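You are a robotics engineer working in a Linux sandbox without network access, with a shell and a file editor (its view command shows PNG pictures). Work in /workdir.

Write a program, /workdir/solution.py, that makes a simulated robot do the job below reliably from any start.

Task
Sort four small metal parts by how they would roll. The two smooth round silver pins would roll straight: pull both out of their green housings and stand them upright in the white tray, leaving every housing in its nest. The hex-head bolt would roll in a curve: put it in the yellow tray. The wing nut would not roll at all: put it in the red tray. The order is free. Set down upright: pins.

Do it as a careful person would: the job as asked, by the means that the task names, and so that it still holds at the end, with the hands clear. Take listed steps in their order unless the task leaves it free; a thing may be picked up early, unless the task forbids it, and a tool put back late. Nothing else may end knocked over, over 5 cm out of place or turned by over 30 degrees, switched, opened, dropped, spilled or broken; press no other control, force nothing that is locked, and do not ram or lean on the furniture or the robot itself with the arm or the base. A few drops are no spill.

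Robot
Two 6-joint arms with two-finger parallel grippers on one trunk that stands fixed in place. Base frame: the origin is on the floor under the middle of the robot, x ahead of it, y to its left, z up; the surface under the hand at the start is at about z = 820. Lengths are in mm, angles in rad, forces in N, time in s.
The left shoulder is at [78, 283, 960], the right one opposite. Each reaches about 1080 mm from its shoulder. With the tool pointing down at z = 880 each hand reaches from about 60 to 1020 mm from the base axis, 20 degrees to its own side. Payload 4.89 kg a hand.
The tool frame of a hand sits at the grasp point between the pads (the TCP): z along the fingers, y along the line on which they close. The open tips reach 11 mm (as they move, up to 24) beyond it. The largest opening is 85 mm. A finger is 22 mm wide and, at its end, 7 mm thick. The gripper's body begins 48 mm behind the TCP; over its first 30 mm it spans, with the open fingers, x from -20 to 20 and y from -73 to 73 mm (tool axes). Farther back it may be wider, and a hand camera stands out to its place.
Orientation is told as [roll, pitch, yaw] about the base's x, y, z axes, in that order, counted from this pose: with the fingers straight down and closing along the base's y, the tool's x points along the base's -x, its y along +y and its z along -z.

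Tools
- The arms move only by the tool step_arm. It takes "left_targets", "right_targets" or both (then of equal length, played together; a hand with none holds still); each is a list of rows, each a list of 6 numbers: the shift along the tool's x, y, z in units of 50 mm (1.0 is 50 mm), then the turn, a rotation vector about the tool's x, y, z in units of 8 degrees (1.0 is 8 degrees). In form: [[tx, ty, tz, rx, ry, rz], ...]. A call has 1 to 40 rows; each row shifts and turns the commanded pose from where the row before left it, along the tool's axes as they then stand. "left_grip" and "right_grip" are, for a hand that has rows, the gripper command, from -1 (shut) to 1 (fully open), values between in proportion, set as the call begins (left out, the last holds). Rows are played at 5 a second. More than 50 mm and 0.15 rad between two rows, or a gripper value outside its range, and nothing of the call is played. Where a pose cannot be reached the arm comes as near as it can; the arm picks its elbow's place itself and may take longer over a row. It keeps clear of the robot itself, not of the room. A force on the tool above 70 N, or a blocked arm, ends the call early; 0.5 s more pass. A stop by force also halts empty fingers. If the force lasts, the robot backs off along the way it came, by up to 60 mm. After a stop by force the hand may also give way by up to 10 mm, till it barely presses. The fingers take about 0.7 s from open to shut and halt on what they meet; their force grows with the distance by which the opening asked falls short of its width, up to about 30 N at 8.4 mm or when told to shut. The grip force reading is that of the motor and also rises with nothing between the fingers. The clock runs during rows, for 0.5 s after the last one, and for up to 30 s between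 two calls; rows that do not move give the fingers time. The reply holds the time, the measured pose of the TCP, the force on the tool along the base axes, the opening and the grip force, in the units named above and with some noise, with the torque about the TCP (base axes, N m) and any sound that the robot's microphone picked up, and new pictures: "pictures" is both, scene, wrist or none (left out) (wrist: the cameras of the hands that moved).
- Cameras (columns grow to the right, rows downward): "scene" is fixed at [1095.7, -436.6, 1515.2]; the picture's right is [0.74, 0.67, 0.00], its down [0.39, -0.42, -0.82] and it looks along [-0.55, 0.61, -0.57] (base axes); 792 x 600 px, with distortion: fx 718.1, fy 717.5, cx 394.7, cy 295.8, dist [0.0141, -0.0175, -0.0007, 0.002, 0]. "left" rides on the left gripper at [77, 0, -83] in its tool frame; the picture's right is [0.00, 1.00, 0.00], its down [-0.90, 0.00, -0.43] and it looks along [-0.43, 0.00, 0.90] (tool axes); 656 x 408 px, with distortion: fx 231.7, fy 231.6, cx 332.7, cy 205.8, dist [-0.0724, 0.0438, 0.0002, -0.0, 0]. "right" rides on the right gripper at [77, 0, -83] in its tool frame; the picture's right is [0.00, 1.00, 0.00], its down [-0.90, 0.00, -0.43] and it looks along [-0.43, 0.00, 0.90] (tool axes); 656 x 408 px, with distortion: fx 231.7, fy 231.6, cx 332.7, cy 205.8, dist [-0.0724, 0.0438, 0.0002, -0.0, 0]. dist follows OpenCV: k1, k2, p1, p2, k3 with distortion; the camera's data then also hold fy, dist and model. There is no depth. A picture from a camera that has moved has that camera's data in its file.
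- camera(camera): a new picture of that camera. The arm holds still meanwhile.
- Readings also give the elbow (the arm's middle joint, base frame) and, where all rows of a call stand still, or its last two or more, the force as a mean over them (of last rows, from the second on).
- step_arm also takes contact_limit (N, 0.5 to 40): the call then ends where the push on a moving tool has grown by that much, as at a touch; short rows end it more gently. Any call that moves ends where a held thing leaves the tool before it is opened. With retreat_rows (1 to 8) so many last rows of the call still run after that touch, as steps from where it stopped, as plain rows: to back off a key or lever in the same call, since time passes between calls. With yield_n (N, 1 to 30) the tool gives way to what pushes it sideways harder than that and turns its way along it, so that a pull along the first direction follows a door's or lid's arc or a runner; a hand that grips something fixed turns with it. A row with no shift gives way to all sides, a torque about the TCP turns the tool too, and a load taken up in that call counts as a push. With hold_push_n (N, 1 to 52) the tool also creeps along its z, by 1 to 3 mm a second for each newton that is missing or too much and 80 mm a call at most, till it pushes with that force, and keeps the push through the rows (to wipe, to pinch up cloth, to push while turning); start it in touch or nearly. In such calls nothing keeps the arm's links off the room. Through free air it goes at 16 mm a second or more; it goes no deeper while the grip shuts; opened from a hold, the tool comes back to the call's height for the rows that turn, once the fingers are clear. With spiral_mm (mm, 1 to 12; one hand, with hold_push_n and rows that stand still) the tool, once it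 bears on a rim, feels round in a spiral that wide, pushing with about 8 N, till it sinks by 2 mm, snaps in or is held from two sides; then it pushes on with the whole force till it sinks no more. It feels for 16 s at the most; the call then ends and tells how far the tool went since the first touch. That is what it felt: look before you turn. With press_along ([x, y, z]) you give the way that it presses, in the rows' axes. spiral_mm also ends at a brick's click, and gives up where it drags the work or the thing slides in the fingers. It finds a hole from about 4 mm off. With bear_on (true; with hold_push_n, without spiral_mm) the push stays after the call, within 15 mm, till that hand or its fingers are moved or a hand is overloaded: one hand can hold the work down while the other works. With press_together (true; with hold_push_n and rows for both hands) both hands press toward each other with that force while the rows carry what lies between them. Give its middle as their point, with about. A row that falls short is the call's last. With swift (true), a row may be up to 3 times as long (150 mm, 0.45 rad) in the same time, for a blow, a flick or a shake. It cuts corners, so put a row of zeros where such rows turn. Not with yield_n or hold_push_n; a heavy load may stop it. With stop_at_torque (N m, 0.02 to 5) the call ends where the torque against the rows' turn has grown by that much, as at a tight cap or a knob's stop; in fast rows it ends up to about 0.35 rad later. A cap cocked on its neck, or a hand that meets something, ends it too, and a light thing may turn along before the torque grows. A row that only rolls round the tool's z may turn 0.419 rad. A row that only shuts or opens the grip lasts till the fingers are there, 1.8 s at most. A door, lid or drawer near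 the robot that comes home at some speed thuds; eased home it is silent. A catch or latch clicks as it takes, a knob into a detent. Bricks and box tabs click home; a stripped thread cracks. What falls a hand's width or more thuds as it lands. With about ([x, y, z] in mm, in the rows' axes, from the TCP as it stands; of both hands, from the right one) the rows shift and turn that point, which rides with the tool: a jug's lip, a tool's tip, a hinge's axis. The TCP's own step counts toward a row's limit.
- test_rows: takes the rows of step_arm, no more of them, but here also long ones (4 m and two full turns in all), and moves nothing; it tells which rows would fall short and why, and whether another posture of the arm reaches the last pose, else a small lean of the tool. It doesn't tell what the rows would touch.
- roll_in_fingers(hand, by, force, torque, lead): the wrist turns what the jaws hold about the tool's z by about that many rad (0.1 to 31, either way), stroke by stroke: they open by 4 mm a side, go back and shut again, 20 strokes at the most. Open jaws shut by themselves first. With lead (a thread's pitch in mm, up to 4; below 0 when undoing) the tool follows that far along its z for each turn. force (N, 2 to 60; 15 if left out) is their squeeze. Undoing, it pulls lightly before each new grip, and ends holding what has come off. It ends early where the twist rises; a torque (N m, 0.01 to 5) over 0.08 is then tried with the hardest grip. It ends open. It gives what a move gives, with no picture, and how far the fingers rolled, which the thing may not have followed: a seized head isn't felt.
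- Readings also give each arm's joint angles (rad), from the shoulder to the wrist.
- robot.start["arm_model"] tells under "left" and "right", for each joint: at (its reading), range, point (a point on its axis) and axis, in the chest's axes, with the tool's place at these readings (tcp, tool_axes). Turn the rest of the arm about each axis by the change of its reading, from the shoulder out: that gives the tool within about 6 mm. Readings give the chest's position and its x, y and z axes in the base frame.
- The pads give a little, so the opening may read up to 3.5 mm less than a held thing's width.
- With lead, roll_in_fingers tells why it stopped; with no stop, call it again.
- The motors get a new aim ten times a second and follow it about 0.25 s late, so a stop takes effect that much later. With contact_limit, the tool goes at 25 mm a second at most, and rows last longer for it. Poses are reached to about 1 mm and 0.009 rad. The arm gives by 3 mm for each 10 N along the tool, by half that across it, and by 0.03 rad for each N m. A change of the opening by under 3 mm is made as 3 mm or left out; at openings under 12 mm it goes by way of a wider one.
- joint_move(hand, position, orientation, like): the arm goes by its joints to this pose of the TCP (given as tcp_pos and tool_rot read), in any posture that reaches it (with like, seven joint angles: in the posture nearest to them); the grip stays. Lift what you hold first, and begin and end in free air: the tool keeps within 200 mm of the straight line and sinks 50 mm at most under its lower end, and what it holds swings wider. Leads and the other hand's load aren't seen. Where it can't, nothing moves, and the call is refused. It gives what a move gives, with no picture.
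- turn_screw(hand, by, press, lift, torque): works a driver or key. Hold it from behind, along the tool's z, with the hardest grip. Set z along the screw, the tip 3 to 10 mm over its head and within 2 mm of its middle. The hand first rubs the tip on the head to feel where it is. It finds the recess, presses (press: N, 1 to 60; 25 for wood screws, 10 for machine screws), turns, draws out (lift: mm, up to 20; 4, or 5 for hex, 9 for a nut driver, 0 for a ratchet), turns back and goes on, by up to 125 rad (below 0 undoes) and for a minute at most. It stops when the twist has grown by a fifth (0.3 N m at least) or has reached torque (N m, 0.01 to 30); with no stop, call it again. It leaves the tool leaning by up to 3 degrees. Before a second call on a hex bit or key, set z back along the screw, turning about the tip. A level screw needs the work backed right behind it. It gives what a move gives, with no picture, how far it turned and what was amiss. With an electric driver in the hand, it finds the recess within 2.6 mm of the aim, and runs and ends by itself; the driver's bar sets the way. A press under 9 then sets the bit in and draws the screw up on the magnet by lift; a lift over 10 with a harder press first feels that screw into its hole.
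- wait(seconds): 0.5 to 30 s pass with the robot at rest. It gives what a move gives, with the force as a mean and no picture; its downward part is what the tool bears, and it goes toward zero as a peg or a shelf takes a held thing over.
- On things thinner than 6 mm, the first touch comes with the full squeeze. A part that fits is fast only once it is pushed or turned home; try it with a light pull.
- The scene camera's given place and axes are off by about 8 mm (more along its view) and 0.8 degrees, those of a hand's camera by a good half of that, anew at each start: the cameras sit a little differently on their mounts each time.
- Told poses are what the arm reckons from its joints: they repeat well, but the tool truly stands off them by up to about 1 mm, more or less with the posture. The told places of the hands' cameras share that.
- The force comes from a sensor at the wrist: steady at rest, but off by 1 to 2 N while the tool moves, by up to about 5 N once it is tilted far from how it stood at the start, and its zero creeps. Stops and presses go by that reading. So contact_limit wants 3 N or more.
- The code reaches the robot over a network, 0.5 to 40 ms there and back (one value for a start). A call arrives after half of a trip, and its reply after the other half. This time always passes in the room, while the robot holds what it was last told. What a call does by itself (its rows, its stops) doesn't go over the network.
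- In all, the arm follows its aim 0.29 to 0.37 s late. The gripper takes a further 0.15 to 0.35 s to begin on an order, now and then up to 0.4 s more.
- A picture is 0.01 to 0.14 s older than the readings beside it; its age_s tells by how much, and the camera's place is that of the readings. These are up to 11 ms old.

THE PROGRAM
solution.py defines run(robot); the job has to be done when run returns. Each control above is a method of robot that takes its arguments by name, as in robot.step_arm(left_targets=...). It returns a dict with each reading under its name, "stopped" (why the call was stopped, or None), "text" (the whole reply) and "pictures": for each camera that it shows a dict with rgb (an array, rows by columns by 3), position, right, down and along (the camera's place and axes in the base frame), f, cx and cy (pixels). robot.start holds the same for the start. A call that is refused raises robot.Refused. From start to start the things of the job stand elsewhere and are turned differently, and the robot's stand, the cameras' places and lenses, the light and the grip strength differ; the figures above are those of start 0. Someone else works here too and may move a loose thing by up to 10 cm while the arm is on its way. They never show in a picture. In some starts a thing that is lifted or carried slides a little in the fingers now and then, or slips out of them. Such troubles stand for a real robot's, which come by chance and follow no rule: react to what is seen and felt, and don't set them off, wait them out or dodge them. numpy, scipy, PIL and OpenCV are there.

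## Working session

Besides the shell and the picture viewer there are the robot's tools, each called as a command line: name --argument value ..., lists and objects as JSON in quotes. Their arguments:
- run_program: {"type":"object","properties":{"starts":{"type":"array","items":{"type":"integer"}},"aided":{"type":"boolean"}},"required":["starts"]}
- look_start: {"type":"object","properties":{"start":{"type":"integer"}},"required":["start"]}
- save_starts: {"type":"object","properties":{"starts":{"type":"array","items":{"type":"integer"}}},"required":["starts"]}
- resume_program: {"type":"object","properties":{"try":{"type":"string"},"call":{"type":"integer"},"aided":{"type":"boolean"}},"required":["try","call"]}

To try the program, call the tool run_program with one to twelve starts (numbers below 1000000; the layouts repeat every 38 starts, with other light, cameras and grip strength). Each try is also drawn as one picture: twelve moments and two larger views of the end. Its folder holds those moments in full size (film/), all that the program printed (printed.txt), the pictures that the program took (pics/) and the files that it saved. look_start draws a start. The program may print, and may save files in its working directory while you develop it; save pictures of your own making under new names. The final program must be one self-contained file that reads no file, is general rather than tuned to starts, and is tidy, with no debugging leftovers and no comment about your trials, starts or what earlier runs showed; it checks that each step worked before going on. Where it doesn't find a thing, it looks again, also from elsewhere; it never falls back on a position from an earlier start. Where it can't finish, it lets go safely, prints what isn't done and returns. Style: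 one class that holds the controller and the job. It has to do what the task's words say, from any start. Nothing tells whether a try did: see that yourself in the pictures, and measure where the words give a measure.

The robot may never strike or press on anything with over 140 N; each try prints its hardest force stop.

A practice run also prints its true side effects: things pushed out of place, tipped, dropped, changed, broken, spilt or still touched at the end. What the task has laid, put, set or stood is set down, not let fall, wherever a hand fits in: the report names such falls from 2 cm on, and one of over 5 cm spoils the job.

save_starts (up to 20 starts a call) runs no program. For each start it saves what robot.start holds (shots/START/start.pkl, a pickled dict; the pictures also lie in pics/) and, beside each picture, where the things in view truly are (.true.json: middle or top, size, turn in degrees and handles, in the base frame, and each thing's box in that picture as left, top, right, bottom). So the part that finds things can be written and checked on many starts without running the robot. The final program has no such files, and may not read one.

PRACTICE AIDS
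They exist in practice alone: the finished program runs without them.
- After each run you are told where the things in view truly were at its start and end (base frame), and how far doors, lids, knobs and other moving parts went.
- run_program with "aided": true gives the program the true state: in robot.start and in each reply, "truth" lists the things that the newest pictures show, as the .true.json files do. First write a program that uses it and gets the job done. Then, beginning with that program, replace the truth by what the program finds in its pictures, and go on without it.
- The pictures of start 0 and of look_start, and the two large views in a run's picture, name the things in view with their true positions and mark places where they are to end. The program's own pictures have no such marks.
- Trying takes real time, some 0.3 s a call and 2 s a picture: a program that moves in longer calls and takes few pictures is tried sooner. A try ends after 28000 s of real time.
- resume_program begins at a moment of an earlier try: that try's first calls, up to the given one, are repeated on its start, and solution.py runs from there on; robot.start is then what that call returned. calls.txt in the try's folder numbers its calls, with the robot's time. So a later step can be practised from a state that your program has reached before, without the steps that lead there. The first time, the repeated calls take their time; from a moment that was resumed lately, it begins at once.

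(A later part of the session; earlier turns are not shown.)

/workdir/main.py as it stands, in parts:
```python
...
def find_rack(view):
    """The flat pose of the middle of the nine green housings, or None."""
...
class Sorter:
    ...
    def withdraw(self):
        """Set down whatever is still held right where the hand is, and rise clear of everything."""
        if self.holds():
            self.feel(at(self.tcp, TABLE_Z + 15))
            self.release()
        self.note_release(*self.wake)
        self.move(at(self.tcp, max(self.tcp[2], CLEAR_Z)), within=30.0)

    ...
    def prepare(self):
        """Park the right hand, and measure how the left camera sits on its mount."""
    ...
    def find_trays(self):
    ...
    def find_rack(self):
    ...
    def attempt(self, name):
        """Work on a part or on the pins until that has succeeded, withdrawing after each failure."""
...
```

run_program --starts '[4055,4061,4058,4050,4047,4057,4030,4043,4042,4046,4044,4028]'

```text
start 4055: the program ran to its end; ended at 369 s after 219 calls; force stops 0; side effects: none; picture: runs/032_start4055/film.png
truly, at the start (base frame, mm): short aluminium pin middle [871.0, 129.0, 911.0], turned -90.0 degrees; pass tray top [590.0, 5.0, 822.0], turned -90.0 degrees; short aluminium pin middle [972.0, 129.0, 911.0], turned -90.0 degrees; bolt middle [476.0, 318.0, 829.0], turned -19.0 degrees; hold tray middle [590.0, 145.0, 837.0], turned -90.0 degrees; wing nut middle [455.0, -34.0, 830.0], turned 157.0 degrees; reject tray middle [590.0, -135.0, 837.0], turned -90.0 degrees; inspect button middle [555.0, 262.0, 880.0], slid to -0.0 (shut 0.0, open 4.0); recipe dial middle [555.0, 317.0, 880.0], turned to -45.0 degrees (shut -45.0, open 45.0);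 beacon switch middle [555.0, 372.0, 880.0], turned to 90.0 degrees (shut 0.0, open 90.0); camera switch middle [555.0, 425.0, 880.0], turned to 90.0 degrees (shut 0.0, open 90.0); pin block middle [585.0, -275.0, 832.0], turned 0.0 degrees; laptop power plug middle [540.0, -397.0, 865.0], turned 90.0 degrees; bearing housing middle [772.0, -218.0, 898.0], turned -90.0 degrees; bearing housing middle [772.0, -136.0, 898.0], turned -91.0 degrees; bearing housing middle [772.0, -298.0, 898.0], turned -90.0 degrees
truly, at the end (base frame, mm): short aluminium pin middle [550.0, 4.0, 848.0], turned -92.0 degrees; pass tray top [590.0, 5.0, 822.0], turned -90.0 degrees; short aluminium pin middle [629.0, 5.0, 848.0], turned -91.0 degrees; bolt middle [621.0, 130.0, 833.0], turned -98.0 degrees; hold tray middle [622.0, 144.0, 837.0], turned -92.0 degrees; wing nut middle [588.0, -135.0, 834.0], turned -180.0 degrees; reject tray middle [590.0, -135.0, 837.0], turned -90.0 degrees; bearing housing middle [772.0, -31.0, 897.0], turned -90.0 degrees; bearing housing middle [871.0, -32.0, 897.0], turned -90.0 degrees; bearing housing middle [772.0, -136.0, 898.0], turned -91.0 degrees; bearing housing middle [871.0, -136.0, 898.0], turned -90.0 degrees; bearing housing middle [772.0, 48.0, 897.0], turned -90.0 degrees; bearing housing middle [871.0, 49.0, 897.0], turned -90.0 degrees; bearing housing middle [772.0, -218.0, 898.0], turned -90.0 degrees; bearing housing middle [972.0, -31.0, 897.0], turned -90.0 degrees; bearing housing middle [871.0, -218.0, 898.0], turned -90.0 degrees
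truly, parts that move: inspect button slides from 0 (shut) to 4 (open) mm: -0 at the start, -0 to -0 on the way, -0 at the end; recipe dial turns from -45 (shut) to 45 (open) degrees: -45 at the start, -45 to -45 on the way, -45 at the end; beacon switch turns from 0 (shut) to 90 (open) degrees: 90 at the start, 90 to 90 on the way, 90 at the end; camera switch turns from 0 (shut) to 90 (open) degrees: 90 at the start, 90 to 90 on the way, 90 at the end
bolt: the fingers are empty
pins: the fingers are empty
pins: the fingers are empty
done

start 4061: the program ran to its end; ended at 275 s after 175 calls; force stops 0; side effects: none; picture: runs/032_start4061/film.png
truly, at the start (base frame, mm): short aluminium pin middle [871.0, 129.0, 911.0], turned -90.0 degrees; pass tray top [590.0, 5.0, 822.0], turned -90.0 degrees; short aluminium pin middle [972.0, 129.0, 911.0], turned -90.0 degrees; bolt middle [360.0, 259.0, 829.0], turned -41.0 degrees; hold tray middle [590.0, 145.0, 837.0], turned -90.0 degrees; wing nut middle [464.0, -93.0, 830.0], turned -89.0 degrees; reject tray middle [590.0, -135.0, 837.0], turned -90.0 degrees; inspect button middle [555.0, 262.0, 880.0], slid to -0.0 (shut 0.0, open 4.0); recipe dial middle [555.0, 317.0, 880.0], turned to -45.0 degrees (shut -45.0, open 45.0); beacon switch middle [555.0, 372.0, 880.0], turned to 90.0 degrees (shut 0.0, open 90.0); camera switch middle [555.0, 425.0, 880.0], turned to 90.0 degrees (shut 0.0, open 90.0); bearing housing middle [772.0, -136.0, 898.0], turned -91.0 degrees; pin block middle [585.0, -275.0, 832.0], turned 0.0 degrees; bearing housing middle [772.0, -218.0, 898.0], turned -90.0 degrees; pass tray middle [590.0, 5.0, 837.0], turned -90.0 degrees; bearing housing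 middle [772.0, -31.0, 897.0], turned -90.0 degrees
truly, at the end (base frame, mm): short aluminium pin middle [548.0, 4.0, 848.0], turned -95.0 degrees; pass tray top [590.0, 5.0, 822.0], turned -90.0 degrees; short aluminium pin middle [627.0, 4.0, 848.0], turned -92.0 degrees; bolt middle [591.0, 146.0, 833.0], turned -91.0 degrees; hold tray middle [590.0, 145.0, 837.0], turned -90.0 degrees; wing nut middle [588.0, -135.0, 834.0], turned 0.0 degrees; reject tray middle [590.0, -136.0, 837.0], turned -90.0 degrees; bearing housing middle [772.0, -31.0, 897.0], turned -90.0 degrees; bearing housing middle [871.0, -32.0, 897.0], turned -90.0 degrees; bearing housing middle [772.0, -136.0, 898.0], turned -91.0 degrees; bearing housing middle [871.0, -136.0, 898.0], turned -90.0 degrees; bearing housing middle [772.0, 48.0, 897.0], turned -90.0 degrees; bearing housing middle [871.0, 49.0, 897.0], turned -90.0 degrees; bearing housing middle [772.0, -218.0, 898.0], turned -90.0 degrees; bearing housing middle [972.0, -31.0, 897.0], turned -90.0 degrees; bearing housing middle [871.0, -218.0, 898.0], turned -90.0 degrees
truly, parts that move: inspect button slides from 0 (shut) to 4 (open) mm: -0 at the start, -0 to -0 on the way, -0 at the end; recipe dial turns from -45 (shut) to 45 (open) degrees: -45 at the start, -45 to -45 on the way, -45 at the end; beacon switch turns from 0 (shut) to 90 (open) degrees: 90 at the start, 90 to 90 on the way, 90 at the end; camera switch turns from 0 (shut) to 90 (open) degrees: 90 at the start, 90 to 90 on the way, 90 at the end
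pins: the fingers are empty
done

start 4058: the program ran to its end; ended at 196 s after 135 calls; force stops 0; side effects: none; picture: runs/032_start4058/film.png
truly, at the start (base frame, mm): short aluminium pin middle [871.0, 129.0, 911.0], turned -90.0 degrees; pass tray top [590.0, 5.0, 822.0], turned -90.0 degrees; short aluminium pin middle [972.0, 129.0, 911.0], turned -90.0 degrees; bolt middle [289.0, -107.0, 829.0], turned -6.0 degrees; hold tray middle [438.0, 210.0, 837.0], turned 13.0 degrees; wing nut middle [381.0, -30.0, 830.0], turned -15.0 degrees; reject tray middle [590.0, -135.0, 837.0], turned -90.0 degrees; inspect button middle [555.0, 262.0, 880.0], slid to -0.0 (shut 0.0, open 4.0); recipe dial middle [555.0, 317.0, 880.0], turned to -45.0 degrees (shut -45.0, open 45.0); beacon switch middle [555.0, 372.0, 880.0], turned to 90.0 degrees (shut 0.0, open 90.0); camera switch middle [555.0, 425.0, 880.0], turned to 90.0 degrees (shut 0.0, open 90.0); laptop power plug middle [540.0, -397.0, 865.0], turned 90.0 degrees; pin block middle [585.0, -275.0, 832.0], turned 0.0 degrees; bearing housing middle [772.0, -218.0, 898.0], turned -90.0 degrees; bearing housing middle [772.0, -136.0, 898.0], turned -91.0 degrees; bearing housing middle [772.0, -298.0, 898.0], turned -90.0 degrees
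truly, at the end (base frame, mm): short aluminium pin middle [547.0, 2.0, 848.0], turned -90.0 degrees; pass tray top [590.0, 5.0, 822.0], turned -90.0 degrees; short aluminium pin middle [628.0, 3.0, 848.0], turned -90.0 degrees; bolt middle [440.0, 209.0, 833.0], turned -91.0 degrees; hold tray middle [438.0, 210.0, 837.0], turned 13.0 degrees; wing nut middle [588.0, -135.0, 834.0], turned -1.0 degrees; reject tray middle [590.0, -135.0, 837.0], turned -90.0 degrees; bearing housing middle [772.0, -31.0, 897.0], turned -90.0 degrees; bearing housing middle [871.0, -32.0, 897.0], turned -90.0 degrees; bearing housing middle [772.0, -136.0, 898.0], turned -91.0 degrees; bearing housing middle [871.0, -136.0, 898.0], turned -90.0 degrees; bearing housing middle [772.0, 48.0, 897.0], turned -90.0 degrees; bearing housing middle [871.0, 49.0, 897.0], turned -90.0 degrees; bearing housing middle [772.0, -218.0, 898.0], turned -90.0 degrees; bearing housing middle [871.0, -218.0, 898.0], turned -90.0 degrees; bearing housing middle [972.0, -31.0, 897.0], turned -90.0 degrees
truly, parts that move: inspect button slides from 0 (shut) to 4 (open) mm: -0 at the start, -0 to -0 on the way, -0 at the end; recipe dial turns from -45 (shut) to 45 (open) degrees: -45 at the start, -45 to -45 on the way, -45 at the end; beacon switch turns from 0 (shut) to 90 (open) degrees: 90 at the start, 90 to 90 on the way, 90 at the end; camera switch turns from 0 (shut) to 90 (open) degrees: 90 at the start, 90 to 90 on the way, 90 at the end
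done

start 4050: the program ran to its end; ended at 197 s after 135 calls; force stops 0; side effects: none; picture: runs/032_start4050/film.png
truly, at the start (base frame, mm): short aluminium pin middle [871.0, 129.0, 911.0], turned -90.0 degrees; pass tray top [590.0, 5.0, 822.0], turned -90.0 degrees; short aluminium pin middle [972.0, 129.0, 911.0], turned -90.0 degrees; bolt middle [459.0, 274.0, 829.0], turned -4.0 degrees; hold tray middle [590.0, 145.0, 837.0], turned -90.0 degrees; wing nut middle [433.0, -56.0, 830.0], turned 172.0 degrees; reject tray middle [590.0, -135.0, 837.0], turned -90.0 degrees; recipe dial middle [555.0, 317.0, 880.0], turned to -45.0 degrees (shut -45.0, open 45.0); inspect button middle [555.0, 262.0, 880.0], slid to -0.0 (shut 0.0, open 4.0); beacon switch middle [555.0, 372.0, 880.0], turned to 90.0 degrees (shut 0.0, open 90.0); camera switch middle [555.0, 425.0, 880.0], turned to 90.0 degrees (shut 0.0, open 90.0); pass tray middle [590.0, 5.0, 837.0], turned -90.0 degrees; bearing housing middle [772.0, -136.0, 898.0], turned -91.0 degrees; bearing housing middle [772.0, -31.0, 897.0], turned -90.0 degrees; bearing housing middle [772.0, -218.0, 898.0], turned -90.0 degrees; pin block middle [585.0, -275.0, 832.0], turned 0.0 degrees
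truly, at the end (base frame, mm): short aluminium pin middle [545.0, 2.0, 848.0], turned -90.0 degrees; pass tray top [590.0, 5.0, 822.0], turned -90.0 degrees; short aluminium pin middle [625.0, 2.0, 848.0], turned -91.0 degrees; bolt middle [587.0, 142.0, 833.0], turned -91.0 degrees; hold tray middle [590.0, 145.0, 837.0], turned -90.0 degrees; wing nut middle [586.0, -135.0, 834.0], turned 179.0 degrees; reject tray middle [590.0, -135.0, 837.0], turned -90.0 degrees; bearing housing middle [772.0, -31.0, 897.0], turned -90.0 degrees; bearing housing middle [871.0, -31.0, 897.0], turned -90.0 degrees; bearing housing middle [772.0, -136.0, 898.0], turned -91.0 degrees; bearing housing middle [871.0, -136.0, 898.0], turned -90.0 degrees; bearing housing middle [772.0, 49.0, 897.0], turned -90.0 degrees; bearing housing middle [871.0, 49.0, 897.0], turned -90.0 degrees; bearing housing middle [772.0, -218.0, 898.0], turned -90.0 degrees; bearing housing middle [972.0, -31.0, 897.0], turned -90.0 degrees; bearing housing middle [871.0, -218.0, 898.0], turned -90.0 degrees
truly, parts that move: recipe dial turns from -45 (shut) to 45 (open) degrees: -45 at the start, -45 to -45 on the way, -45 at the end; inspect button slides from 0 (shut) to 4 (open) mm: -0 at the start, -0 to -0 on the way, -0 at the end; beacon switch turns from 0 (shut) to 90 (open) degrees: 90 at the start, 90 to 90 on the way, 90 at the end; camera switch turns from 0 (shut) to 90 (open) degrees: 90 at the start, 90 to 90 on the way, 90 at the end
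done

start 4047: the program ran to its end; ended at 205 s after 140 calls; force stops 0; side effects: none; picture: runs/032_start4047/film.png
truly, at the start (base frame, mm): short aluminium pin middle [871.0, 179.0, 911.0], turned -90.0 degrees; pass tray top [590.0, 55.0, 822.0], turned -90.0 degrees; short aluminium pin middle [972.0, 179.0, 911.0], turned -90.0 degrees; bolt middle [454.0, 354.0, 829.0], turned -163.0 degrees; hold tray middle [571.0, 208.0, 839.0], turned 81.0 degrees; wing nut middle [305.0, -51.0, 830.0], turned -178.0 degrees; reject tray middle [590.0, -85.0, 837.0], turned -90.0 degrees; beacon switch middle [555.0, 422.0, 880.0], turned to 90.0 degrees (shut 0.0, open 90.0); camera switch middle [555.0, 475.0, 880.0], turned to 90.0 degrees (shut 0.0, open 90.0); recipe dial middle [555.0, 367.0, 880.0], turned to -45.0 degrees (shut -45.0, open 45.0); inspect button middle [555.0, 312.0, 880.0], slid to -0.0 (shut 0.0, open 4.0); pin block middle [585.0, -225.0, 832.0], turned 0.0 degrees; laptop power plug middle [540.0, -347.0, 865.0], turned 90.0 degrees; bearing housing middle [772.0, -168.0, 898.0], turned -90.0 degrees; bearing housing middle [772.0, -86.0, 898.0], turned -91.0 degrees; bearing housing middle [772.0, -248.0, 898.0], turned -90.0 degrees
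truly, at the end (base frame, mm): short aluminium pin middle [547.0, 55.0, 848.0], turned -90.0 degrees; pass tray top [590.0, 55.0, 822.0], turned -90.0 degrees; short aluminium pin middle [627.0, 55.0, 848.0], turned -90.0 degrees; bolt middle [568.0, 201.0, 834.0], turned -91.0 degrees; hold tray middle [571.0, 208.0, 839.0], turned 81.0 degrees; wing nut middle [586.0, -84.0, 834.0], turned -180.0 degrees; reject tray middle [590.0, -85.0, 837.0], turned -90.0 degrees; bearing housing middle [772.0, 19.0, 897.0], turned -90.0 degrees; bearing housing middle [871.0, 18.0, 897.0], turned -90.0 degrees; bearing housing middle [772.0, -86.0, 898.0], turned -91.0 degrees; bearing housing middle [871.0, -86.0, 898.0], turned -90.0 degrees; bearing housing middle [772.0, 98.0, 897.0], turned -90.0 degrees; bearing housing middle [871.0, 99.0, 897.0], turned -90.0 degrees; bearing housing middle [772.0, -168.0, 898.0], turned -90.0 degrees; bearing housing middle [972.0, 19.0, 897.0], turned -90.0 degrees; bearing housing middle [871.0, -168.0, 898.0], turned -90.0 degrees
truly, parts that move: beacon switch turns from 0 (shut) to 90 (open) degrees: 90 at the start, 90 to 90 on the way, 90 at the end; camera switch turns from 0 (shut) to 90 (open) degrees: 90 at the start, 90 to 90 on the way, 90 at the end; recipe dial turns from -45 (shut) to 45 (open) degrees: -45 at the start, -45 to -45 on the way, -45 at the end; inspect button slides from 0 (shut) to 4 (open) mm: -0 at the start, -0 to -0 on the way, -0 at the end
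done

start 4057: the program ran to its end; ended at 196 s after 134 calls; force stops 0; side effects: none; picture: runs/032_start4057/film.png
truly, at the start (base frame, mm): short aluminium pin middle [871.0, 79.0, 911.0], turned -90.0 degrees; pass tray top [590.0, -45.0, 822.0], turned -90.0 degrees; short aluminium pin middle [972.0, 79.0, 911.0], turned -90.0 degrees; bolt middle [443.0, 202.0, 829.0], turned -84.0 degrees; hold tray middle [566.0, 120.0, 839.0], turned -90.0 degrees; wing nut middle [413.0, -87.0, 830.0], turned 15.0 degrees; reject tray middle [590.0, -185.0, 837.0], turned -90.0 degrees; inspect button middle [555.0, 212.0, 880.0], slid to -0.0 (shut 0.0, open 4.0); recipe dial middle [555.0, 267.0, 880.0], turned to -45.0 degrees (shut -45.0, open 45.0); beacon switch middle [555.0, 322.0, 880.0], turned to 90.0 degrees (shut 0.0, open 90.0); pin block middle [585.0, -325.0, 832.0], turned 0.0 degrees; bearing housing middle [772.0, -186.0, 898.0], turned -91.0 degrees; bearing housing middle [772.0, -268.0, 898.0], turned -90.0 degrees; camera switch middle [555.0, 375.0, 880.0], turned to 90.0 degrees (shut 0.0, open 90.0); pass tray middle [590.0, -45.0, 837.0], turned -90.0 degrees; laptop power plug middle [540.0, -447.0, 865.0], turned 90.0 degrees
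truly, at the end (base frame, mm): short aluminium pin middle [549.0, -45.0, 848.0], turned -91.0 degrees; pass tray top [590.0, -45.0, 822.0], turned -90.0 degrees; short aluminium pin middle [630.0, -45.0, 848.0], turned -90.0 degrees; bolt middle [566.0, 119.0, 834.0], turned -91.0 degrees; hold tray middle [566.0, 120.0, 839.0], turned -90.0 degrees; wing nut middle [590.0, -184.0, 834.0], turned 0.0 degrees; reject tray middle [590.0, -185.0, 837.0], turned -90.0 degrees; bearing housing middle [772.0, -81.0, 897.0], turned -90.0 degrees; bearing housing middle [772.0, -186.0, 898.0], turned -91.0 degrees; bearing housing middle [871.0, -82.0, 897.0], turned -90.0 degrees; bearing housing middle [871.0, -186.0, 898.0], turned -90.0 degrees; bearing housing middle [772.0, -2.0, 897.0], turned -90.0 degrees; bearing housing middle [871.0, -1.0, 897.0], turned -90.0 degrees; bearing housing middle [772.0, -268.0, 898.0], turned -90.0 degrees; bearing housing middle [871.0, -268.0, 898.0], turned -90.0 degrees; bearing housing middle [972.0, -81.0, 897.0], turned -90.0 degrees
truly, parts that move: inspect button slides from 0 (shut) to 4 (open) mm: -0 at the start, -0 to -0 on the way, -0 at the end; recipe dial turns from -45 (shut) to 45 (open) degrees: -45 at the start, -45 to -45 on the way, -45 at the end; beacon switch turns from 0 (shut) to 90 (open) degrees: 90 at the start, 90 to 90 on the way, 90 at the end; camera switch turns from 0 (shut) to 90 (open) degrees: 90 at the start, 90 to 90 on the way, 90 at the end
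done

start 4030: the program ran to its end; ended at 202 s after 135 calls; force stops 0; side effects: none; picture: runs/032_start4030/film.png
truly, at the start (base frame, mm): short aluminium pin middle [871.0, 179.0, 911.0], turned -90.0 degrees; pass tray top [590.0, 55.0, 822.0], turned -90.0 degrees; short aluminium pin middle [972.0, 179.0, 911.0], turned -90.0 degrees; bolt middle [424.0, -40.0, 829.0], turned 80.0 degrees; hold tray middle [590.0, 195.0, 837.0], turned -90.0 degrees; wing nut middle [375.0, -45.0, 830.0], turned -118.0 degrees; reject tray middle [590.0, -85.0, 837.0], turned -90.0 degrees; inspect button middle [555.0, 312.0, 880.0], slid to -0.0 (shut 0.0, open 4.0); recipe dial middle [555.0, 367.0, 880.0], turned to -45.0 degrees (shut -45.0, open 45.0); laptop power plug middle [540.0, -347.0, 865.0], turned 90.0 degrees; pin block middle [585.0, -225.0, 832.0], turned 0.0 degrees; beacon switch middle [555.0, 422.0, 880.0], turned to 90.0 degrees (shut 0.0, open 90.0); bearing housing middle [772.0, -168.0, 898.0], turned -90.0 degrees; bearing housing middle [772.0, -248.0, 898.0], turned -90.0 degrees; camera switch middle [555.0, 475.0, 880.0], turned to 90.0 degrees (shut 0.0, open 90.0); bearing housing middle [772.0, -86.0, 898.0], turned -91.0 degrees
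truly, at the end (base frame, mm): short aluminium pin middle [548.0, 54.0, 848.0], turned -90.0 degrees; pass tray top [590.0, 55.0, 822.0], turned -90.0 degrees; short aluminium pin middle [628.0, 54.0, 848.0], turned -91.0 degrees; bolt middle [591.0, 192.0, 833.0], turned 89.0 degrees; hold tray middle [590.0, 195.0, 837.0], turned -90.0 degrees; wing nut middle [587.0, -86.0, 834.0], turned 180.0 degrees; reject tray middle [590.0, -85.0, 837.0], turned -90.0 degrees; bearing housing middle [772.0, 19.0, 897.0], turned -90.0 degrees; bearing housing middle [871.0, 19.0, 897.0], turned -90.0 degrees; bearing housing middle [772.0, -86.0, 898.0], turned -91.0 degrees; bearing housing middle [871.0, -86.0, 898.0], turned -90.0 degrees; bearing housing middle [772.0, 99.0, 897.0], turned -90.0 degrees; bearing housing middle [871.0, 99.0, 897.0], turned -90.0 degrees; bearing housing middle [772.0, -168.0, 898.0], turned -90.0 degrees; bearing housing middle [871.0, -168.0, 898.0], turned -90.0 degrees; bearing housing middle [972.0, 19.0, 897.0], turned -90.0 degrees
truly, parts that move: inspect button slides from 0 (shut) to 4 (open) mm: -0 at the start, -0 to -0 on the way, -0 at the end; recipe dial turns from -45 (shut) to 45 (open) degrees: -45 at the start, -45 to -45 on the way, -45 at the end; beacon switch turns from 0 (shut) to 90 (open) degrees: 90 at the start, 90 to 90 on the way, 90 at the end; camera switch turns from 0 (shut) to 90 (open) degrees: 90 at the start, 90 to 90 on the way, 90 at the end
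done

start 4043: the program ran to its end; ended at 208 s after 140 calls; force stops 0; side effects: none; picture: runs/032_start4043/film.png
truly, at the start (base frame, mm): short aluminium pin middle [871.0, 79.0, 911.0], turned -90.0 degrees; pass tray top [590.0, -45.0, 822.0], turned -90.0 degrees; short aluminium pin middle [972.0, 79.0, 911.0], turned -90.0 degrees; bolt middle [328.0, 44.0, 829.0], turned 32.0 degrees; hold tray middle [590.0, 95.0, 837.0], turned -90.0 degrees; wing nut middle [450.0, -138.0, 830.0], turned -179.0 degrees; reject tray middle [590.0, -185.0, 837.0], turned -90.0 degrees; inspect button middle [555.0, 212.0, 880.0], slid to -0.0 (shut 0.0, open 4.0); recipe dial middle [555.0, 267.0, 880.0], turned to -45.0 degrees (shut -45.0, open 45.0); beacon switch middle [555.0, 322.0, 880.0], turned to 90.0 degrees (shut 0.0, open 90.0); camera switch middle [555.0, 375.0, 880.0], turned to 90.0 degrees (shut 0.0, open 90.0); pin block middle [585.0, -325.0, 832.0], turned 0.0 degrees; bearing housing middle [772.0, -186.0, 898.0], turned -91.0 degrees; pass tray middle [590.0, -45.0, 837.0], turned -90.0 degrees; bearing housing middle [772.0, -268.0, 898.0], turned -90.0 degrees; bearing housing middle [772.0, -81.0, 897.0], turned -90.0 degrees
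truly, at the end (base frame, mm): short aluminium pin middle [545.0, -44.0, 848.0], turned -90.0 degrees; pass tray top [590.0, -45.0, 822.0], turned -90.0 degrees; short aluminium pin middle [625.0, -45.0, 848.0], turned -90.0 degrees; bolt middle [588.0, 94.0, 833.0], turned 89.0 degrees; hold tray middle [590.0, 95.0, 837.0], turned -90.0 degrees; wing nut middle [584.0, -183.0, 834.0], turned -179.0 degrees; reject tray middle [590.0, -185.0, 837.0], turned -90.0 degrees; bearing housing middle [772.0, -81.0, 897.0], turned -90.0 degrees; bearing housing middle [871.0, -82.0, 897.0], turned -90.0 degrees; bearing housing middle [772.0, -186.0, 898.0], turned -91.0 degrees; bearing housing middle [871.0, -186.0, 898.0], turned -90.0 degrees; bearing housing middle [772.0, -2.0, 897.0], turned -90.0 degrees; bearing housing middle [871.0, -1.0, 897.0], turned -90.0 degrees; bearing housing middle [772.0, -268.0, 898.0], turned -90.0 degrees; bearing housing middle [972.0, -81.0, 897.0], turned -90.0 degrees; bearing housing middle [871.0, -268.0, 898.0], turned -90.0 degrees
truly, parts that move: inspect button slides from 0 (shut) to 4 (open) mm: -0 at the start, -0 to -0 on the way, -0 at the end; recipe dial turns from -45 (shut) to 45 (open) degrees: -45 at the start, -45 to -45 on the way, -45 at the end; beacon switch turns from 0 (shut) to 90 (open) degrees: 90 at the start, 90 to 90 on the way, 90 at the end; camera switch turns from 0 (shut) to 90 (open) degrees: 90 at the start, 90 to 90 on the way, 90 at the end
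done

start 4042: the program ran to its end; ended at 207 s after 140 calls; force stops 0; side effects: none; picture: runs/032_start4042/film.png
truly, at the start (base frame, mm): short aluminium pin middle [871.0, 129.0, 911.0], turned -90.0 degrees; pass tray top [590.0, 5.0, 822.0], turned -90.0 degrees; short aluminium pin middle [972.0, 129.0, 911.0], turned -90.0 degrees; bolt middle [325.0, 130.0, 829.0], turned -40.0 degrees; hold tray middle [498.0, 151.0, 837.0], turned 87.0 degrees; wing nut middle [335.0, -21.0, 830.0], turned 24.0 degrees; reject tray middle [590.0, -135.0, 837.0], turned -90.0 degrees; recipe dial middle [555.0, 317.0, 880.0], turned to -45.0 degrees (shut -45.0, open 45.0); inspect button middle [555.0, 262.0, 880.0], slid to -0.0 (shut 0.0, open 4.0); beacon switch middle [555.0, 372.0, 880.0], turned to 90.0 degrees (shut 0.0, open 90.0); camera switch middle [555.0, 425.0, 880.0], turned to 90.0 degrees (shut 0.0, open 90.0); pin block middle [585.0, -275.0, 832.0], turned 0.0 degrees; laptop power plug middle [540.0, -397.0, 865.0], turned 90.0 degrees; bearing housing middle [772.0, -218.0, 898.0], turned -90.0 degrees; bearing housing middle [772.0, -136.0, 898.0], turned -91.0 degrees; pass tray middle [590.0, 5.0, 837.0], turned -90.0 degrees
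truly, at the end (base frame, mm): short aluminium pin middle [545.0, 3.0, 848.0], turned -91.0 degrees; pass tray top [590.0, 5.0, 822.0], turned -90.0 degrees; short aluminium pin middle [624.0, 3.0, 848.0], turned -90.0 degrees; bolt middle [497.0, 150.0, 833.0], turned -91.0 degrees; hold tray middle [498.0, 151.0, 837.0], turned 87.0 degrees; wing nut middle [586.0, -135.0, 834.0], turned 1.0 degrees; reject tray middle [590.0, -135.0, 837.0], turned -90.0 degrees; bearing housing middle [772.0, -31.0, 897.0], turned -90.0 degrees; bearing housing middle [871.0, -32.0, 897.0], turned -90.0 degrees; bearing housing middle [772.0, -136.0, 898.0], turned -91.0 degrees; bearing housing middle [871.0, -136.0, 898.0], turned -90.0 degrees; bearing housing middle [772.0, 48.0, 897.0], turned -90.0 degrees; bearing housing middle [871.0, 49.0, 897.0], turned -90.0 degrees; bearing housing middle [772.0, -218.0, 898.0], turned -90.0 degrees; bearing housing middle [972.0, -31.0, 897.0], turned -90.0 degrees; bearing housing middle [871.0, -218.0, 898.0], turned -90.0 degrees
truly, parts that move: recipe dial turns from -45 (shut) to 45 (open) degrees: -45 at the start, -45 to -45 on the way, -45 at the end; inspect button slides from 0 (shut) to 4 (open) mm: -0 at the start, -0 to -0 on the way, -0 at the end; beacon switch turns from 0 (shut) to 90 (open) degrees: 90 at the start, 90 to 90 on the way, 90 at the end; camera switch turns from 0 (shut) to 90 (open) degrees: 90 at the start, 90 to 90 on the way, 90 at the end
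done

start 4046: the program ran to its end; ended at 198 s after 134 calls; force stops 0; side effects: none; picture: runs/032_start4046/film.png
truly, at the start (base frame, mm): short aluminium pin middle [921.0, 179.0, 911.0], turned -90.0 degrees; pass tray top [640.0, 55.0, 822.0], turned -90.0 degrees; short aluminium pin middle [1022.0, 179.0, 911.0], turned -90.0 degrees; bolt middle [495.0, 174.0, 829.0], turned 110.0 degrees; hold tray middle [640.0, 195.0, 837.0], turned -90.0 degrees; wing nut middle [444.0, -69.0, 830.0], turned 4.0 degrees; reject tray middle [640.0, -85.0, 837.0], turned -90.0 degrees; inspect button middle [605.0, 312.0, 880.0], slid to -0.0 (shut 0.0, open 4.0); recipe dial middle [605.0, 367.0, 880.0], turned to -45.0 degrees (shut -45.0, open 45.0); beacon switch middle [605.0, 422.0, 880.0], turned to 90.0 degrees (shut 0.0, open 90.0); laptop power plug middle [590.0, -347.0, 865.0], turned 90.0 degrees; pin block middle [635.0, -225.0, 832.0], turned 0.0 degrees; camera switch middle [605.0, 475.0, 880.0], turned to 90.0 degrees (shut 0.0, open 90.0); bearing housing middle [822.0, -168.0, 898.0], turned -90.0 degrees; camera data plug middle [590.0, -433.0, 877.0], turned 90.0 degrees; bearing housing middle [822.0, -86.0, 898.0], turned -91.0 degrees
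truly, at the end (base frame, mm): short aluminium pin middle [596.0, 52.0, 848.0], turned -90.0 degrees; pass tray top [640.0, 55.0, 822.0], turned -90.0 degrees; short aluminium pin middle [677.0, 52.0, 848.0], turned -90.0 degrees; bolt middle [639.0, 197.0, 833.0], turned 89.0 degrees; hold tray middle [640.0, 195.0, 837.0], turned -90.0 degrees; wing nut middle [638.0, -86.0, 834.0], turned 0.0 degrees; reject tray middle [640.0, -85.0, 837.0], turned -90.0 degrees; bearing housing middle [822.0, 19.0, 897.0], turned -90.0 degrees; bearing housing middle [921.0, 19.0, 897.0], turned -90.0 degrees; bearing housing middle [822.0, -86.0, 898.0], turned -91.0 degrees; bearing housing middle [921.0, -86.0, 898.0], turned -90.0 degrees; bearing housing middle [822.0, 99.0, 897.0], turned -90.0 degrees; bearing housing middle [921.0, 99.0, 897.0], turned -90.0 degrees; bearing housing middle [822.0, -168.0, 898.0], turned -90.0 degrees; bearing housing middle [921.0, -168.0, 898.0], turned -90.0 degrees; bearing housing middle [1022.0, 19.0, 897.0], turned -90.0 degrees
truly, parts that move: inspect button slides from 0 (shut) to 4 (open) mm: -0 at the start, -0 to -0 on the way, -0 at the end; recipe dial turns from -45 (shut) to 45 (open) degrees: -45 at the start, -45 to -45 on the way, -45 at the end; beacon switch turns from 0 (shut) to 90 (open) degrees: 90 at the start, 90 to 90 on the way, 90 at the end; camera switch turns from 0 (shut) to 90 (open) degrees: 90 at the start, 90 to 90 on the way, 90 at the end
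done

start 4044: the program ran to its end; ended at 201 s after 135 calls; force stops 0; side effects: none; picture: runs/032_start4044/film.png
truly, at the start (base frame, mm): short aluminium pin middle [871.0, 129.0, 911.0], turned -90.0 degrees; pass tray top [590.0, 5.0, 822.0], turned -90.0 degrees; short aluminium pin middle [972.0, 129.0, 911.0], turned -90.0 degrees; bolt middle [357.0, 82.0, 829.0], turned 171.0 degrees; hold tray middle [523.0, 165.0, 839.0], turned -105.0 degrees; wing nut middle [305.0, -77.0, 830.0], turned -63.0 degrees; reject tray middle [590.0, -135.0, 837.0], turned -90.0 degrees; inspect button middle [555.0, 262.0, 880.0], slid to -0.0 (shut 0.0, open 4.0); recipe dial middle [555.0, 317.0, 880.0], turned to -45.0 degrees (shut -45.0, open 45.0); beacon switch middle [555.0, 372.0, 880.0], turned to 90.0 degrees (shut 0.0, open 90.0); camera switch middle [555.0, 425.0, 880.0], turned to 90.0 degrees (shut 0.0, open 90.0); pin block middle [585.0, -275.0, 832.0], turned 0.0 degrees; bearing housing middle [772.0, -136.0, 898.0], turned -91.0 degrees; pass tray middle [590.0, 5.0, 837.0], turned -90.0 degrees; bearing housing middle [772.0, -218.0, 898.0], turned -90.0 degrees; bearing housing middle [772.0, -31.0, 897.0], turned -90.0 degrees
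truly, at the end (base frame, mm): short aluminium pin middle [548.0, 4.0, 848.0], turned -90.0 degrees; pass tray top [590.0, 5.0, 822.0], turned -90.0 degrees; short aluminium pin middle [629.0, 3.0, 848.0], turned -91.0 degrees; bolt middle [525.0, 167.0, 834.0], turned 89.0 degrees; hold tray middle [523.0, 165.0, 839.0], turned -105.0 degrees; wing nut middle [588.0, -136.0, 834.0], turned 0.0 degrees; reject tray middle [590.0, -135.0, 837.0], turned -90.0 degrees; bearing housing middle [772.0, -31.0, 897.0], turned -90.0 degrees; bearing housing middle [871.0, -31.0, 897.0], turned -90.0 degrees; bearing housing middle [772.0, -136.0, 898.0], turned -91.0 degrees; bearing housing middle [871.0, -136.0, 898.0], turned -90.0 degrees; bearing housing middle [772.0, 49.0, 897.0], turned -90.0 degrees; bearing housing middle [871.0, 49.0, 897.0], turned -90.0 degrees; bearing housing middle [772.0, -218.0, 898.0], turned -90.0 degrees; bearing housing middle [871.0, -218.0, 898.0], turned -90.0 degrees; bearing housing middle [972.0, -31.0, 897.0], turned -90.0 degrees
truly, parts that move: inspect button slides from 0 (shut) to 4 (open) mm: -0 at the start, -0 to -0 on the way, -0 at the end; recipe dial turns from -45 (shut) to 45 (open) degrees: -45 at the start, -45 to -45 on the way, -45 at the end; beacon switch turns from 0 (shut) to 90 (open) degrees: 90 at the start, 90 to 90 on the way, 90 at the end; camera switch turns from 0 (shut) to 90 (open) degrees: 90 at the start, 90 to 90 on the way, 90 at the end
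done

start 4028: the program ran to its end; ended at 196 s after 134 calls; force stops 0; side effects: none; picture: runs/032_start4028/film.png
truly, at the start (base frame, mm): short aluminium pin middle [871.0, 179.0, 911.0], turned -90.0 degrees; pass tray top [590.0, 55.0, 822.0], turned -90.0 degrees; short aluminium pin middle [972.0, 179.0, 911.0], turned -90.0 degrees; bolt middle [379.0, 357.0, 829.0], turned -175.0 degrees; hold tray middle [531.0, 208.0, 837.0], turned -93.0 degrees; wing nut middle [320.0, 14.0, 830.0], turned 30.0 degrees; reject tray middle [590.0, -85.0, 837.0], turned -90.0 degrees; inspect button middle [555.0, 312.0, 880.0], slid to -0.0 (shut 0.0, open 4.0); recipe dial middle [555.0, 367.0, 880.0], turned to -45.0 degrees (shut -45.0, open 45.0); beacon switch middle [555.0, 422.0, 880.0], turned to 90.0 degrees (shut 0.0, open 90.0); camera switch middle [555.0, 475.0, 880.0], turned to 90.0 degrees (shut 0.0, open 90.0); bearing housing middle [772.0, 179.0, 897.0], turned -91.0 degrees; pass tray middle [590.0, 55.0, 837.0], turned -90.0 degrees
truly, at the end (base frame, mm): short aluminium pin middle [545.0, 53.0, 848.0], turned -90.0 degrees; pass tray top [590.0, 55.0, 822.0], turned -90.0 degrees; short aluminium pin middle [626.0, 54.0, 848.0], turned -90.0 degrees; bolt middle [529.0, 201.0, 833.0], turned -91.0 degrees; hold tray middle [531.0, 208.0, 837.0], turned -93.0 degrees; wing nut middle [587.0, -86.0, 834.0], turned -1.0 degrees; reject tray middle [590.0, -85.0, 837.0], turned -90.0 degrees; bearing housing middle [772.0, 19.0, 897.0], turned -90.0 degrees; bearing housing middle [871.0, 18.0, 897.0], turned -90.0 degrees; bearing housing middle [772.0, -86.0, 898.0], turned -91.0 degrees; bearing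 housing middle [871.0, -86.0, 898.0], turned -90.0 degrees; bearing housing middle [772.0, 98.0, 897.0], turned -90.0 degrees; bearing housing middle [871.0, 99.0, 897.0], turned -90.0 degrees; bearing housing middle [772.0, -168.0, 898.0], turned -90.0 degrees; bearing housing middle [871.0, -168.0, 898.0], turned -90.0 degrees; bearing housing middle [972.0, 19.0, 897.0], turned -90.0 degrees
truly, parts that move: inspect button slides from 0 (shut) to 4 (open) mm: -0 at the start, -0 to -0 on the way, -0 at the end; recipe dial turns from -45 (shut) to 45 (open) degrees: -45 at the start, -45 to -45 on the way, -45 at the end; beacon switch turns from 0 (shut) to 90 (open) degrees: 90 at the start, 90 to 90 on the way, 90 at the end; camera switch turns from 0 (shut) to 90 (open) degrees: 90 at the start, 90 to 90 on the way, 90 at the end
done
```

```bash
cd /workdir && head -c 600 runs/032_start4055/calls.txt; echo; cat main.py tail.py > solution.py; cat >> solution.py <<'E'
def JOB(d):
    d.prepare(); d.find_trays(); d.find_rack(); d.attempt('wing nut'); d.attempt('bolt'); d.withdraw(); d.find_trays()
E
```

```text
1 2.5 s step_arm
2 5.0 s step_arm
3 5.1 s camera
4 7.6 s step_arm
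5 7.7 s camera
6 18.4 s step_arm
7 20.1 s step_arm
8 20.1 s camera
9 27.2 s step_arm
10 27.2 s camera
11 29.6 s step_arm
12 29.7 s camera
13 31.9 s step_arm
14 34.2 s step_arm
15 34.3 s camera
16 35.4 s step_arm
17 37.7 s step_arm
18 39.0 s step_arm
19 40.3 s step_arm
20 42.0 s step_arm
21 43.9 s step_arm
22 43.9 s camera
23 44.8 s step_arm
24 47.4 s step_arm
25 48.7 s step_arm
26 50.0 s step_arm
27 51.6 s step_arm
28 51.6 s camera
29 52.6 s step_arm
30 54.9 s step_arm
31 54.9 s camera
32 57.8 s step_arm
33 57.9 s camera
34 60.0
```

run_program --starts '[4055]' --aided true

```text
start 4055: the program ran to its end; ended at 130 s after 75 calls; force stops 0; side effects: none; picture: runs/033_start4055/film.png
truly, at the start (base frame, mm): short aluminium pin middle [871.0, 129.0, 911.0], turned -90.0 degrees; pass tray top [590.0, 5.0, 822.0], turned -90.0 degrees; short aluminium pin middle [972.0, 129.0, 911.0], turned -90.0 degrees; bolt middle [476.0, 318.0, 829.0], turned -19.0 degrees; hold tray middle [590.0, 145.0, 837.0], turned -90.0 degrees; wing nut middle [455.0, -34.0, 830.0], turned 157.0 degrees; reject tray middle [590.0, -135.0, 837.0], turned -90.0 degrees; inspect button middle [555.0, 262.0, 880.0], slid to -0.0 (shut 0.0, open 4.0); recipe dial middle [555.0, 317.0, 880.0], turned to -45.0 degrees (shut -45.0, open 45.0); beacon switch middle [555.0, 372.0, 880.0], turned to 90.0 degrees (shut 0.0, open 90.0); camera switch middle [555.0, 425.0, 880.0], turned to 90.0 degrees (shut 0.0, open 90.0); pin block middle [585.0, -275.0, 832.0], turned 0.0 degrees; laptop power plug middle [540.0, -397.0, 865.0], turned 90.0 degrees; bearing housing middle [772.0, -218.0, 898.0], turned -90.0 degrees; bearing housing middle [772.0,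 -136.0, 898.0], turned -91.0 degrees; bearing housing middle [772.0, -298.0, 898.0], turned -90.0 degrees
truly, at the end (base frame, mm): short aluminium pin middle [871.0, 129.0, 911.0], turned -90.0 degrees; pass tray top [590.0, 5.0, 822.0], turned -90.0 degrees; short aluminium pin middle [972.0, 129.0, 911.0], turned -90.0 degrees; bolt middle [592.0, 141.0, 830.0], turned 87.0 degrees; hold tray middle [590.0, 145.0, 837.0], turned -90.0 degrees; wing nut middle [589.0, -135.0, 834.0], turned -178.0 degrees; reject tray middle [590.0, -135.0, 837.0], turned -90.0 degrees; pass tray middle [590.0, 5.0, 837.0], turned -90.0 degrees; bearing housing middle [772.0, 48.0, 897.0], turned -90.0 degrees; bearing housing middle [772.0, -31.0, 897.0], turned -90.0 degrees; bearing housing middle [772.0, 129.0, 897.0], turned -91.0 degrees; inspect button middle [555.0, 262.0, 880.0], slid to -0.0 (shut 0.0, open 4.0); bearing housing middle [772.0, -136.0, 898.0], turned -91.0 degrees; recipe dial middle [555.0, 317.0, 880.0], turned to -45.0 degrees (shut -45.0, open 45.0); camera data plug middle [540.0, -483.0, 877.0], turned 90.0 degrees; laptop power plug middle [540.0, -397.0, 865.0], turned 90.0 degrees
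truly, parts that move: inspect button slides from 0 (shut) to 4 (open) mm: -0 at the start, -0 to -0 on the way, -0 at the end; recipe dial turns from -45 (shut) to 45 (open) degrees: -45 at the start, -45 to -45 on the way, -45 at the end; beacon switch turns from 0 (shut) to 90 (open) degrees: 90 at the start, 90 to 90 on the way, 90 at the end; camera switch turns from 0 (shut) to 90 (open) degrees: 90 at the start, 90 to 90 on the way, 90 at the end
bolt: the fingers are empty
```

```bash
cd /workdir && cp main_v5.py solution.py; awk '/is_sorted/{f=1} f' runs/033_start4055/log.txt | sed -E "s/\[\(' pin'.*\('bolt'/('bolt'/; s/, \(' nut.*//; s/array//g; s/ +/ /g" | cut -c1-150 | grep -v "^t.* move.* 1[01][0-9][0-9]\. *\]" | sed -n 3,62p
```

```text
t60 move [ 621. -134.3 980. ] [-0. 0. -0.] err [ 0.2 -0.1 0.5] F [-0.2, 0.9, -0.3] gap 85.3 0.0 
LOOK 9 sort_part/find_part/look_from ('bolt', [476.0, 318.0, 829.0], -19.0, 0)
 find_islands [(([470.4, 319.3]), -21, 59)]
t66 move [530.4 319.3 950. ] [0. 0. 0.] err [-0.6 0.9 0.7] F [-0.9, 0.2, 0.7] gap 85.3 0.1 
LOOK 10 find_part/spot_near/look_from ('bolt', [476.0, 318.0, 829.0], -19.0, 0)
 find_islands [(([473.3, 319.3]), -18, 57)]
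t68 move [473.3 319.3 930. ] [ 0. 0. -18.] err [ 0.4 -0.7 0.1] F [0.1, 0.0, 0.9] gap 40.3 0.0 
t71 feel [473.3 319.3 890. ] [ 0. -0. -18.] err [-0.3 -0.2 0. ] F [-0.2, -0.3, 0.6] gap 40.3 0.1 
LOOK 11 sort_part/take_part/hover_over ('bolt', [476.0, 318.0, 829.0], -19.0, 0)
 find_islands [(([481. , 316.3]), -19, 58)]
t72 move [481. 316.3 930. ] [ 0. 0. -19.] err [ 0. 0.1 -0.1] F [-0.6, 0.2, 0.1] gap 40.3 0.0 
t74 feel [481. 316.3 890. ] [ 0. 0. -19.] err [-0.1 0.5 0.4] F [-0.5, 0.4, 0.9] gap 40.3 0.1 
LOOK 12 sort_part/take_part/hover_over ('bolt', [476.0, 318.0, 829.0], -19.0, 0)
 find_islands [(([480.5, 316.8]), -16, 59)]
t76 move [480.5 316.8 885. ] [0. 0. 6.] err [ 0.3 -0.2 -0.4] F [-0.5, 0.3, 0.5] gap 40.3 0.1 
t78 feel [480.5 316.8 846. ] [0. 0. 7.] err [-0.1 -0.5 0. ] F [-0.5, 0.1, 1.1] gap 40.3 0.0 
t81 move [480.4 316.3 888. ] [0. 0. 7.] err [-0.1 0.2 0.5] F [-0.8, 0.6, 0.7] gap 0.0 23.0 stopped in row 3 (left hand): the held thing left the tool;
t82 move [480.3 316.5 980. ] [0. 0. 7.] err [-0.3 0. -0.3] F [-0.5, 0.2, 0.5] gap 0.0 23.3 
LOOK 13 attempt/find_trays/look_from ('bolt', [466.0, 308.0, 826.0], 9.0, 120)
 find_tray ('white', ([591.5, 4.7, -0. ]))
 find_tray ('yellow', ([590.5, 144.2, 0. ]))
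 find_tray ('red', ([ 591.5, -134.8, -0. ]))
LOOK 14 sort_part/find_part/look_from ('bolt', [466.0, 308.0, 826.0], 9.0, 120)
 find_islands [(([462.1, 306.2]), 11, 67)]
t97 move [522.1 306.2 950. ] [0. 0. 0.] err [0.7 0. 0.2] F [-0.7, 0.8, 0.5] gap 85.3 0.1 
LOOK 15 find_part/spot_near/look_from ('bolt', [466.0, 308.0, 826.0], 9.0, 120)
 find_islands [(([466.3, 308.8]), 12, 62)]
t99 move [466.3 308.8 930. ] [ 0. 0. 12.] err [ 0.1 -0. -0.3] F [-0.2, 1.0, 0.3] gap 40.0 0.1 
t102 feel [466.3 308.8 890. ] [ 0. 0. 12.] err [ 0.4 -0.3 0. ] F [-0.9, 0.7, 1.0] gap 40.0 0.2 
LOOK 16 sort_part/take_part/hover_over ('bolt', [466.0, 308.0, 826.0], 9.0, 120)
 find_islands [(([474.5, 309.8]), 6, 69)]
t103 move [474.5 309.8 930. ] [0. 0. 6.] err [-0.5 0.6 0. ] F [-0.6, 0.1, -0.4] gap 40.0 0.1 
t105 feel [474.5 309.8 890. ] [ 0. -0. 7.] err [-0.1 -0.4 0.3] F [-0.9, 0.5, 1.0] gap 40.0 0.0 
LOOK 17 sort_part/take_part/hover_over ('bolt', [466.0, 308.0, 826.0], 9.0, 120)
 find_islands [(([468.6, 309.2]), 12, 59)]
t106 move [468.6 309.2 885. ] [ 0. 0. 12.] err [ 0.7 -0.6 0.1] F [0.0, 0.7, 1.0] gap 40.0 0.1 
t109 feel [468.6 309.2 846. ] [-0. 0. 12.] err [-0.4 0.2 0.1] F [-0.4, 0.3, 1.1] gap 40.0 0.1 
t112 move [467.9 309.4 888. ] [-0. 0. 12.] err [ 0.8 -0.1 -0.2] F [-0.2, 0.7, -0.6] gap 9.6 30.5 
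t115 move [446.5 144.2 888. ] [ 0. 0. 90.] err [-0.1 0.3 -0.2] F [-0.6, 0.7, 0.5] gap 9.6 30.8 
t116 move [590.5 144.2 888. ] [ 0. 0. 90.] err [ 0.1 0.8 -0.8] F [-1.1, -0.3, 0.0] gap 9.6 30.7 
LOOK 18 attempt/sort_part/check_tray ('bolt', [592.0, 142.0, 867.0], 87.0, 120)
 fit_tray ('yellow', ([591. , 145.2, -0. ]), 0.89)
t118 move [590.5 144.2 888. ] [ 0. 0. 90.] err [ 0.1 -0.1 0. ] F [-0.9, 0.2, -0.5] gap 9.6 30.7 
t120 feel [590.6 144.1 838. ] [ 0. -0. 90.] err [-0.2 -0.3 12.1] F [-0.4, 0.3, 1.8] gap 9.6 30.5 stopped in row 2 (left hand): the force on the tool c
t123 move [590.4 143.8 950. ] [ 0. 0. 90.] err [-0.2 0. -0.4] F [-0.7, 0.9, 0.1] gap 29.1 0.0 
 via [(560, 144, 950)]
t127 move [620.5 144.2 950. ] [0. 0. 0.] err [-0.3 -0.2 -0.1] F [-1.0, 0.8, 0.7] gap 85.3 0.1 
LOOK 19 is_sorted/spot_near/look_from ('bolt', [592.0, 141.0, 830.0], 87.0, 120)
 find_islands [(([592. , 137.9]), -88, 66)]
t128 move [620.2 144. 980. ] [-0. 0. 0.] err [ 0.2 0.3 -0.2] F [-1.1, 0.7, 0.5] gap 85.3 0.1 
LOOK 20 JOB/find_trays/look_from ('bolt', [592.0, 141.0, 830.0], 87.0, 120)
 find_tray ('white', ([591. , 4.3, 0. ]))
 find_tray ('yellow', ([590.5, 143.8, 0. ]))
 find_tray ('red', ([ 591. , -135.2, 0. ]))
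```

```bash
cd /workdir && cmp solution.py main_v5.py && cmp main.py main_v5.py && wc -l solution.py && ls
```

```text
1187 solution.py
base0.py
cache.pkl
ds.pkl
ds.py
ed1.py
ed10.py
ed11.py
ed12.py
ed2.py
ed3.py
ed4.py
ed5.py
ed6.py
ed7.py
ed8.py
ed9.py
edlib.py
fing.py
he.pkl
he.py
job_cock.py
job_dbg.py
job_drop.py
job_flip.py
job_house.py
job_kick.py
job_lane.py
job_probe.py
job_r.py
job_wall.py
kin.py
lib.py
log.txt
m.png
main.py
main.res
mainB.py
mainB.res
main_v1.py
main_v2.py
main_v3.py
main_v4.py
main_v5.py
main_v5a.py
mkds.py
mkparts.py
mont.py
parts.pkl
pics
runs
shots
show.py
slips.py
solution.py
start0
t1.py
t10.py
t11.py
t12.py
t13.py
t14.py
t15.py
t16.py
t17.py
t18.py
t19.py
t2.py
t20.py
t21.py
t22.py
t23.py
t24.py
t25.py
t3.py
t30.out
t30.py
t31.py
t32.py
t33.py
t4.py
t40.py
t41.py
t42.py
t43.py
t44.py
t45.py
t5.py
t6.py
t7.py
t8.py
t9.py
tab.py
tail.py
v
vis.py
vis2.py
vis3.py
vis4.py
xs.sh
```

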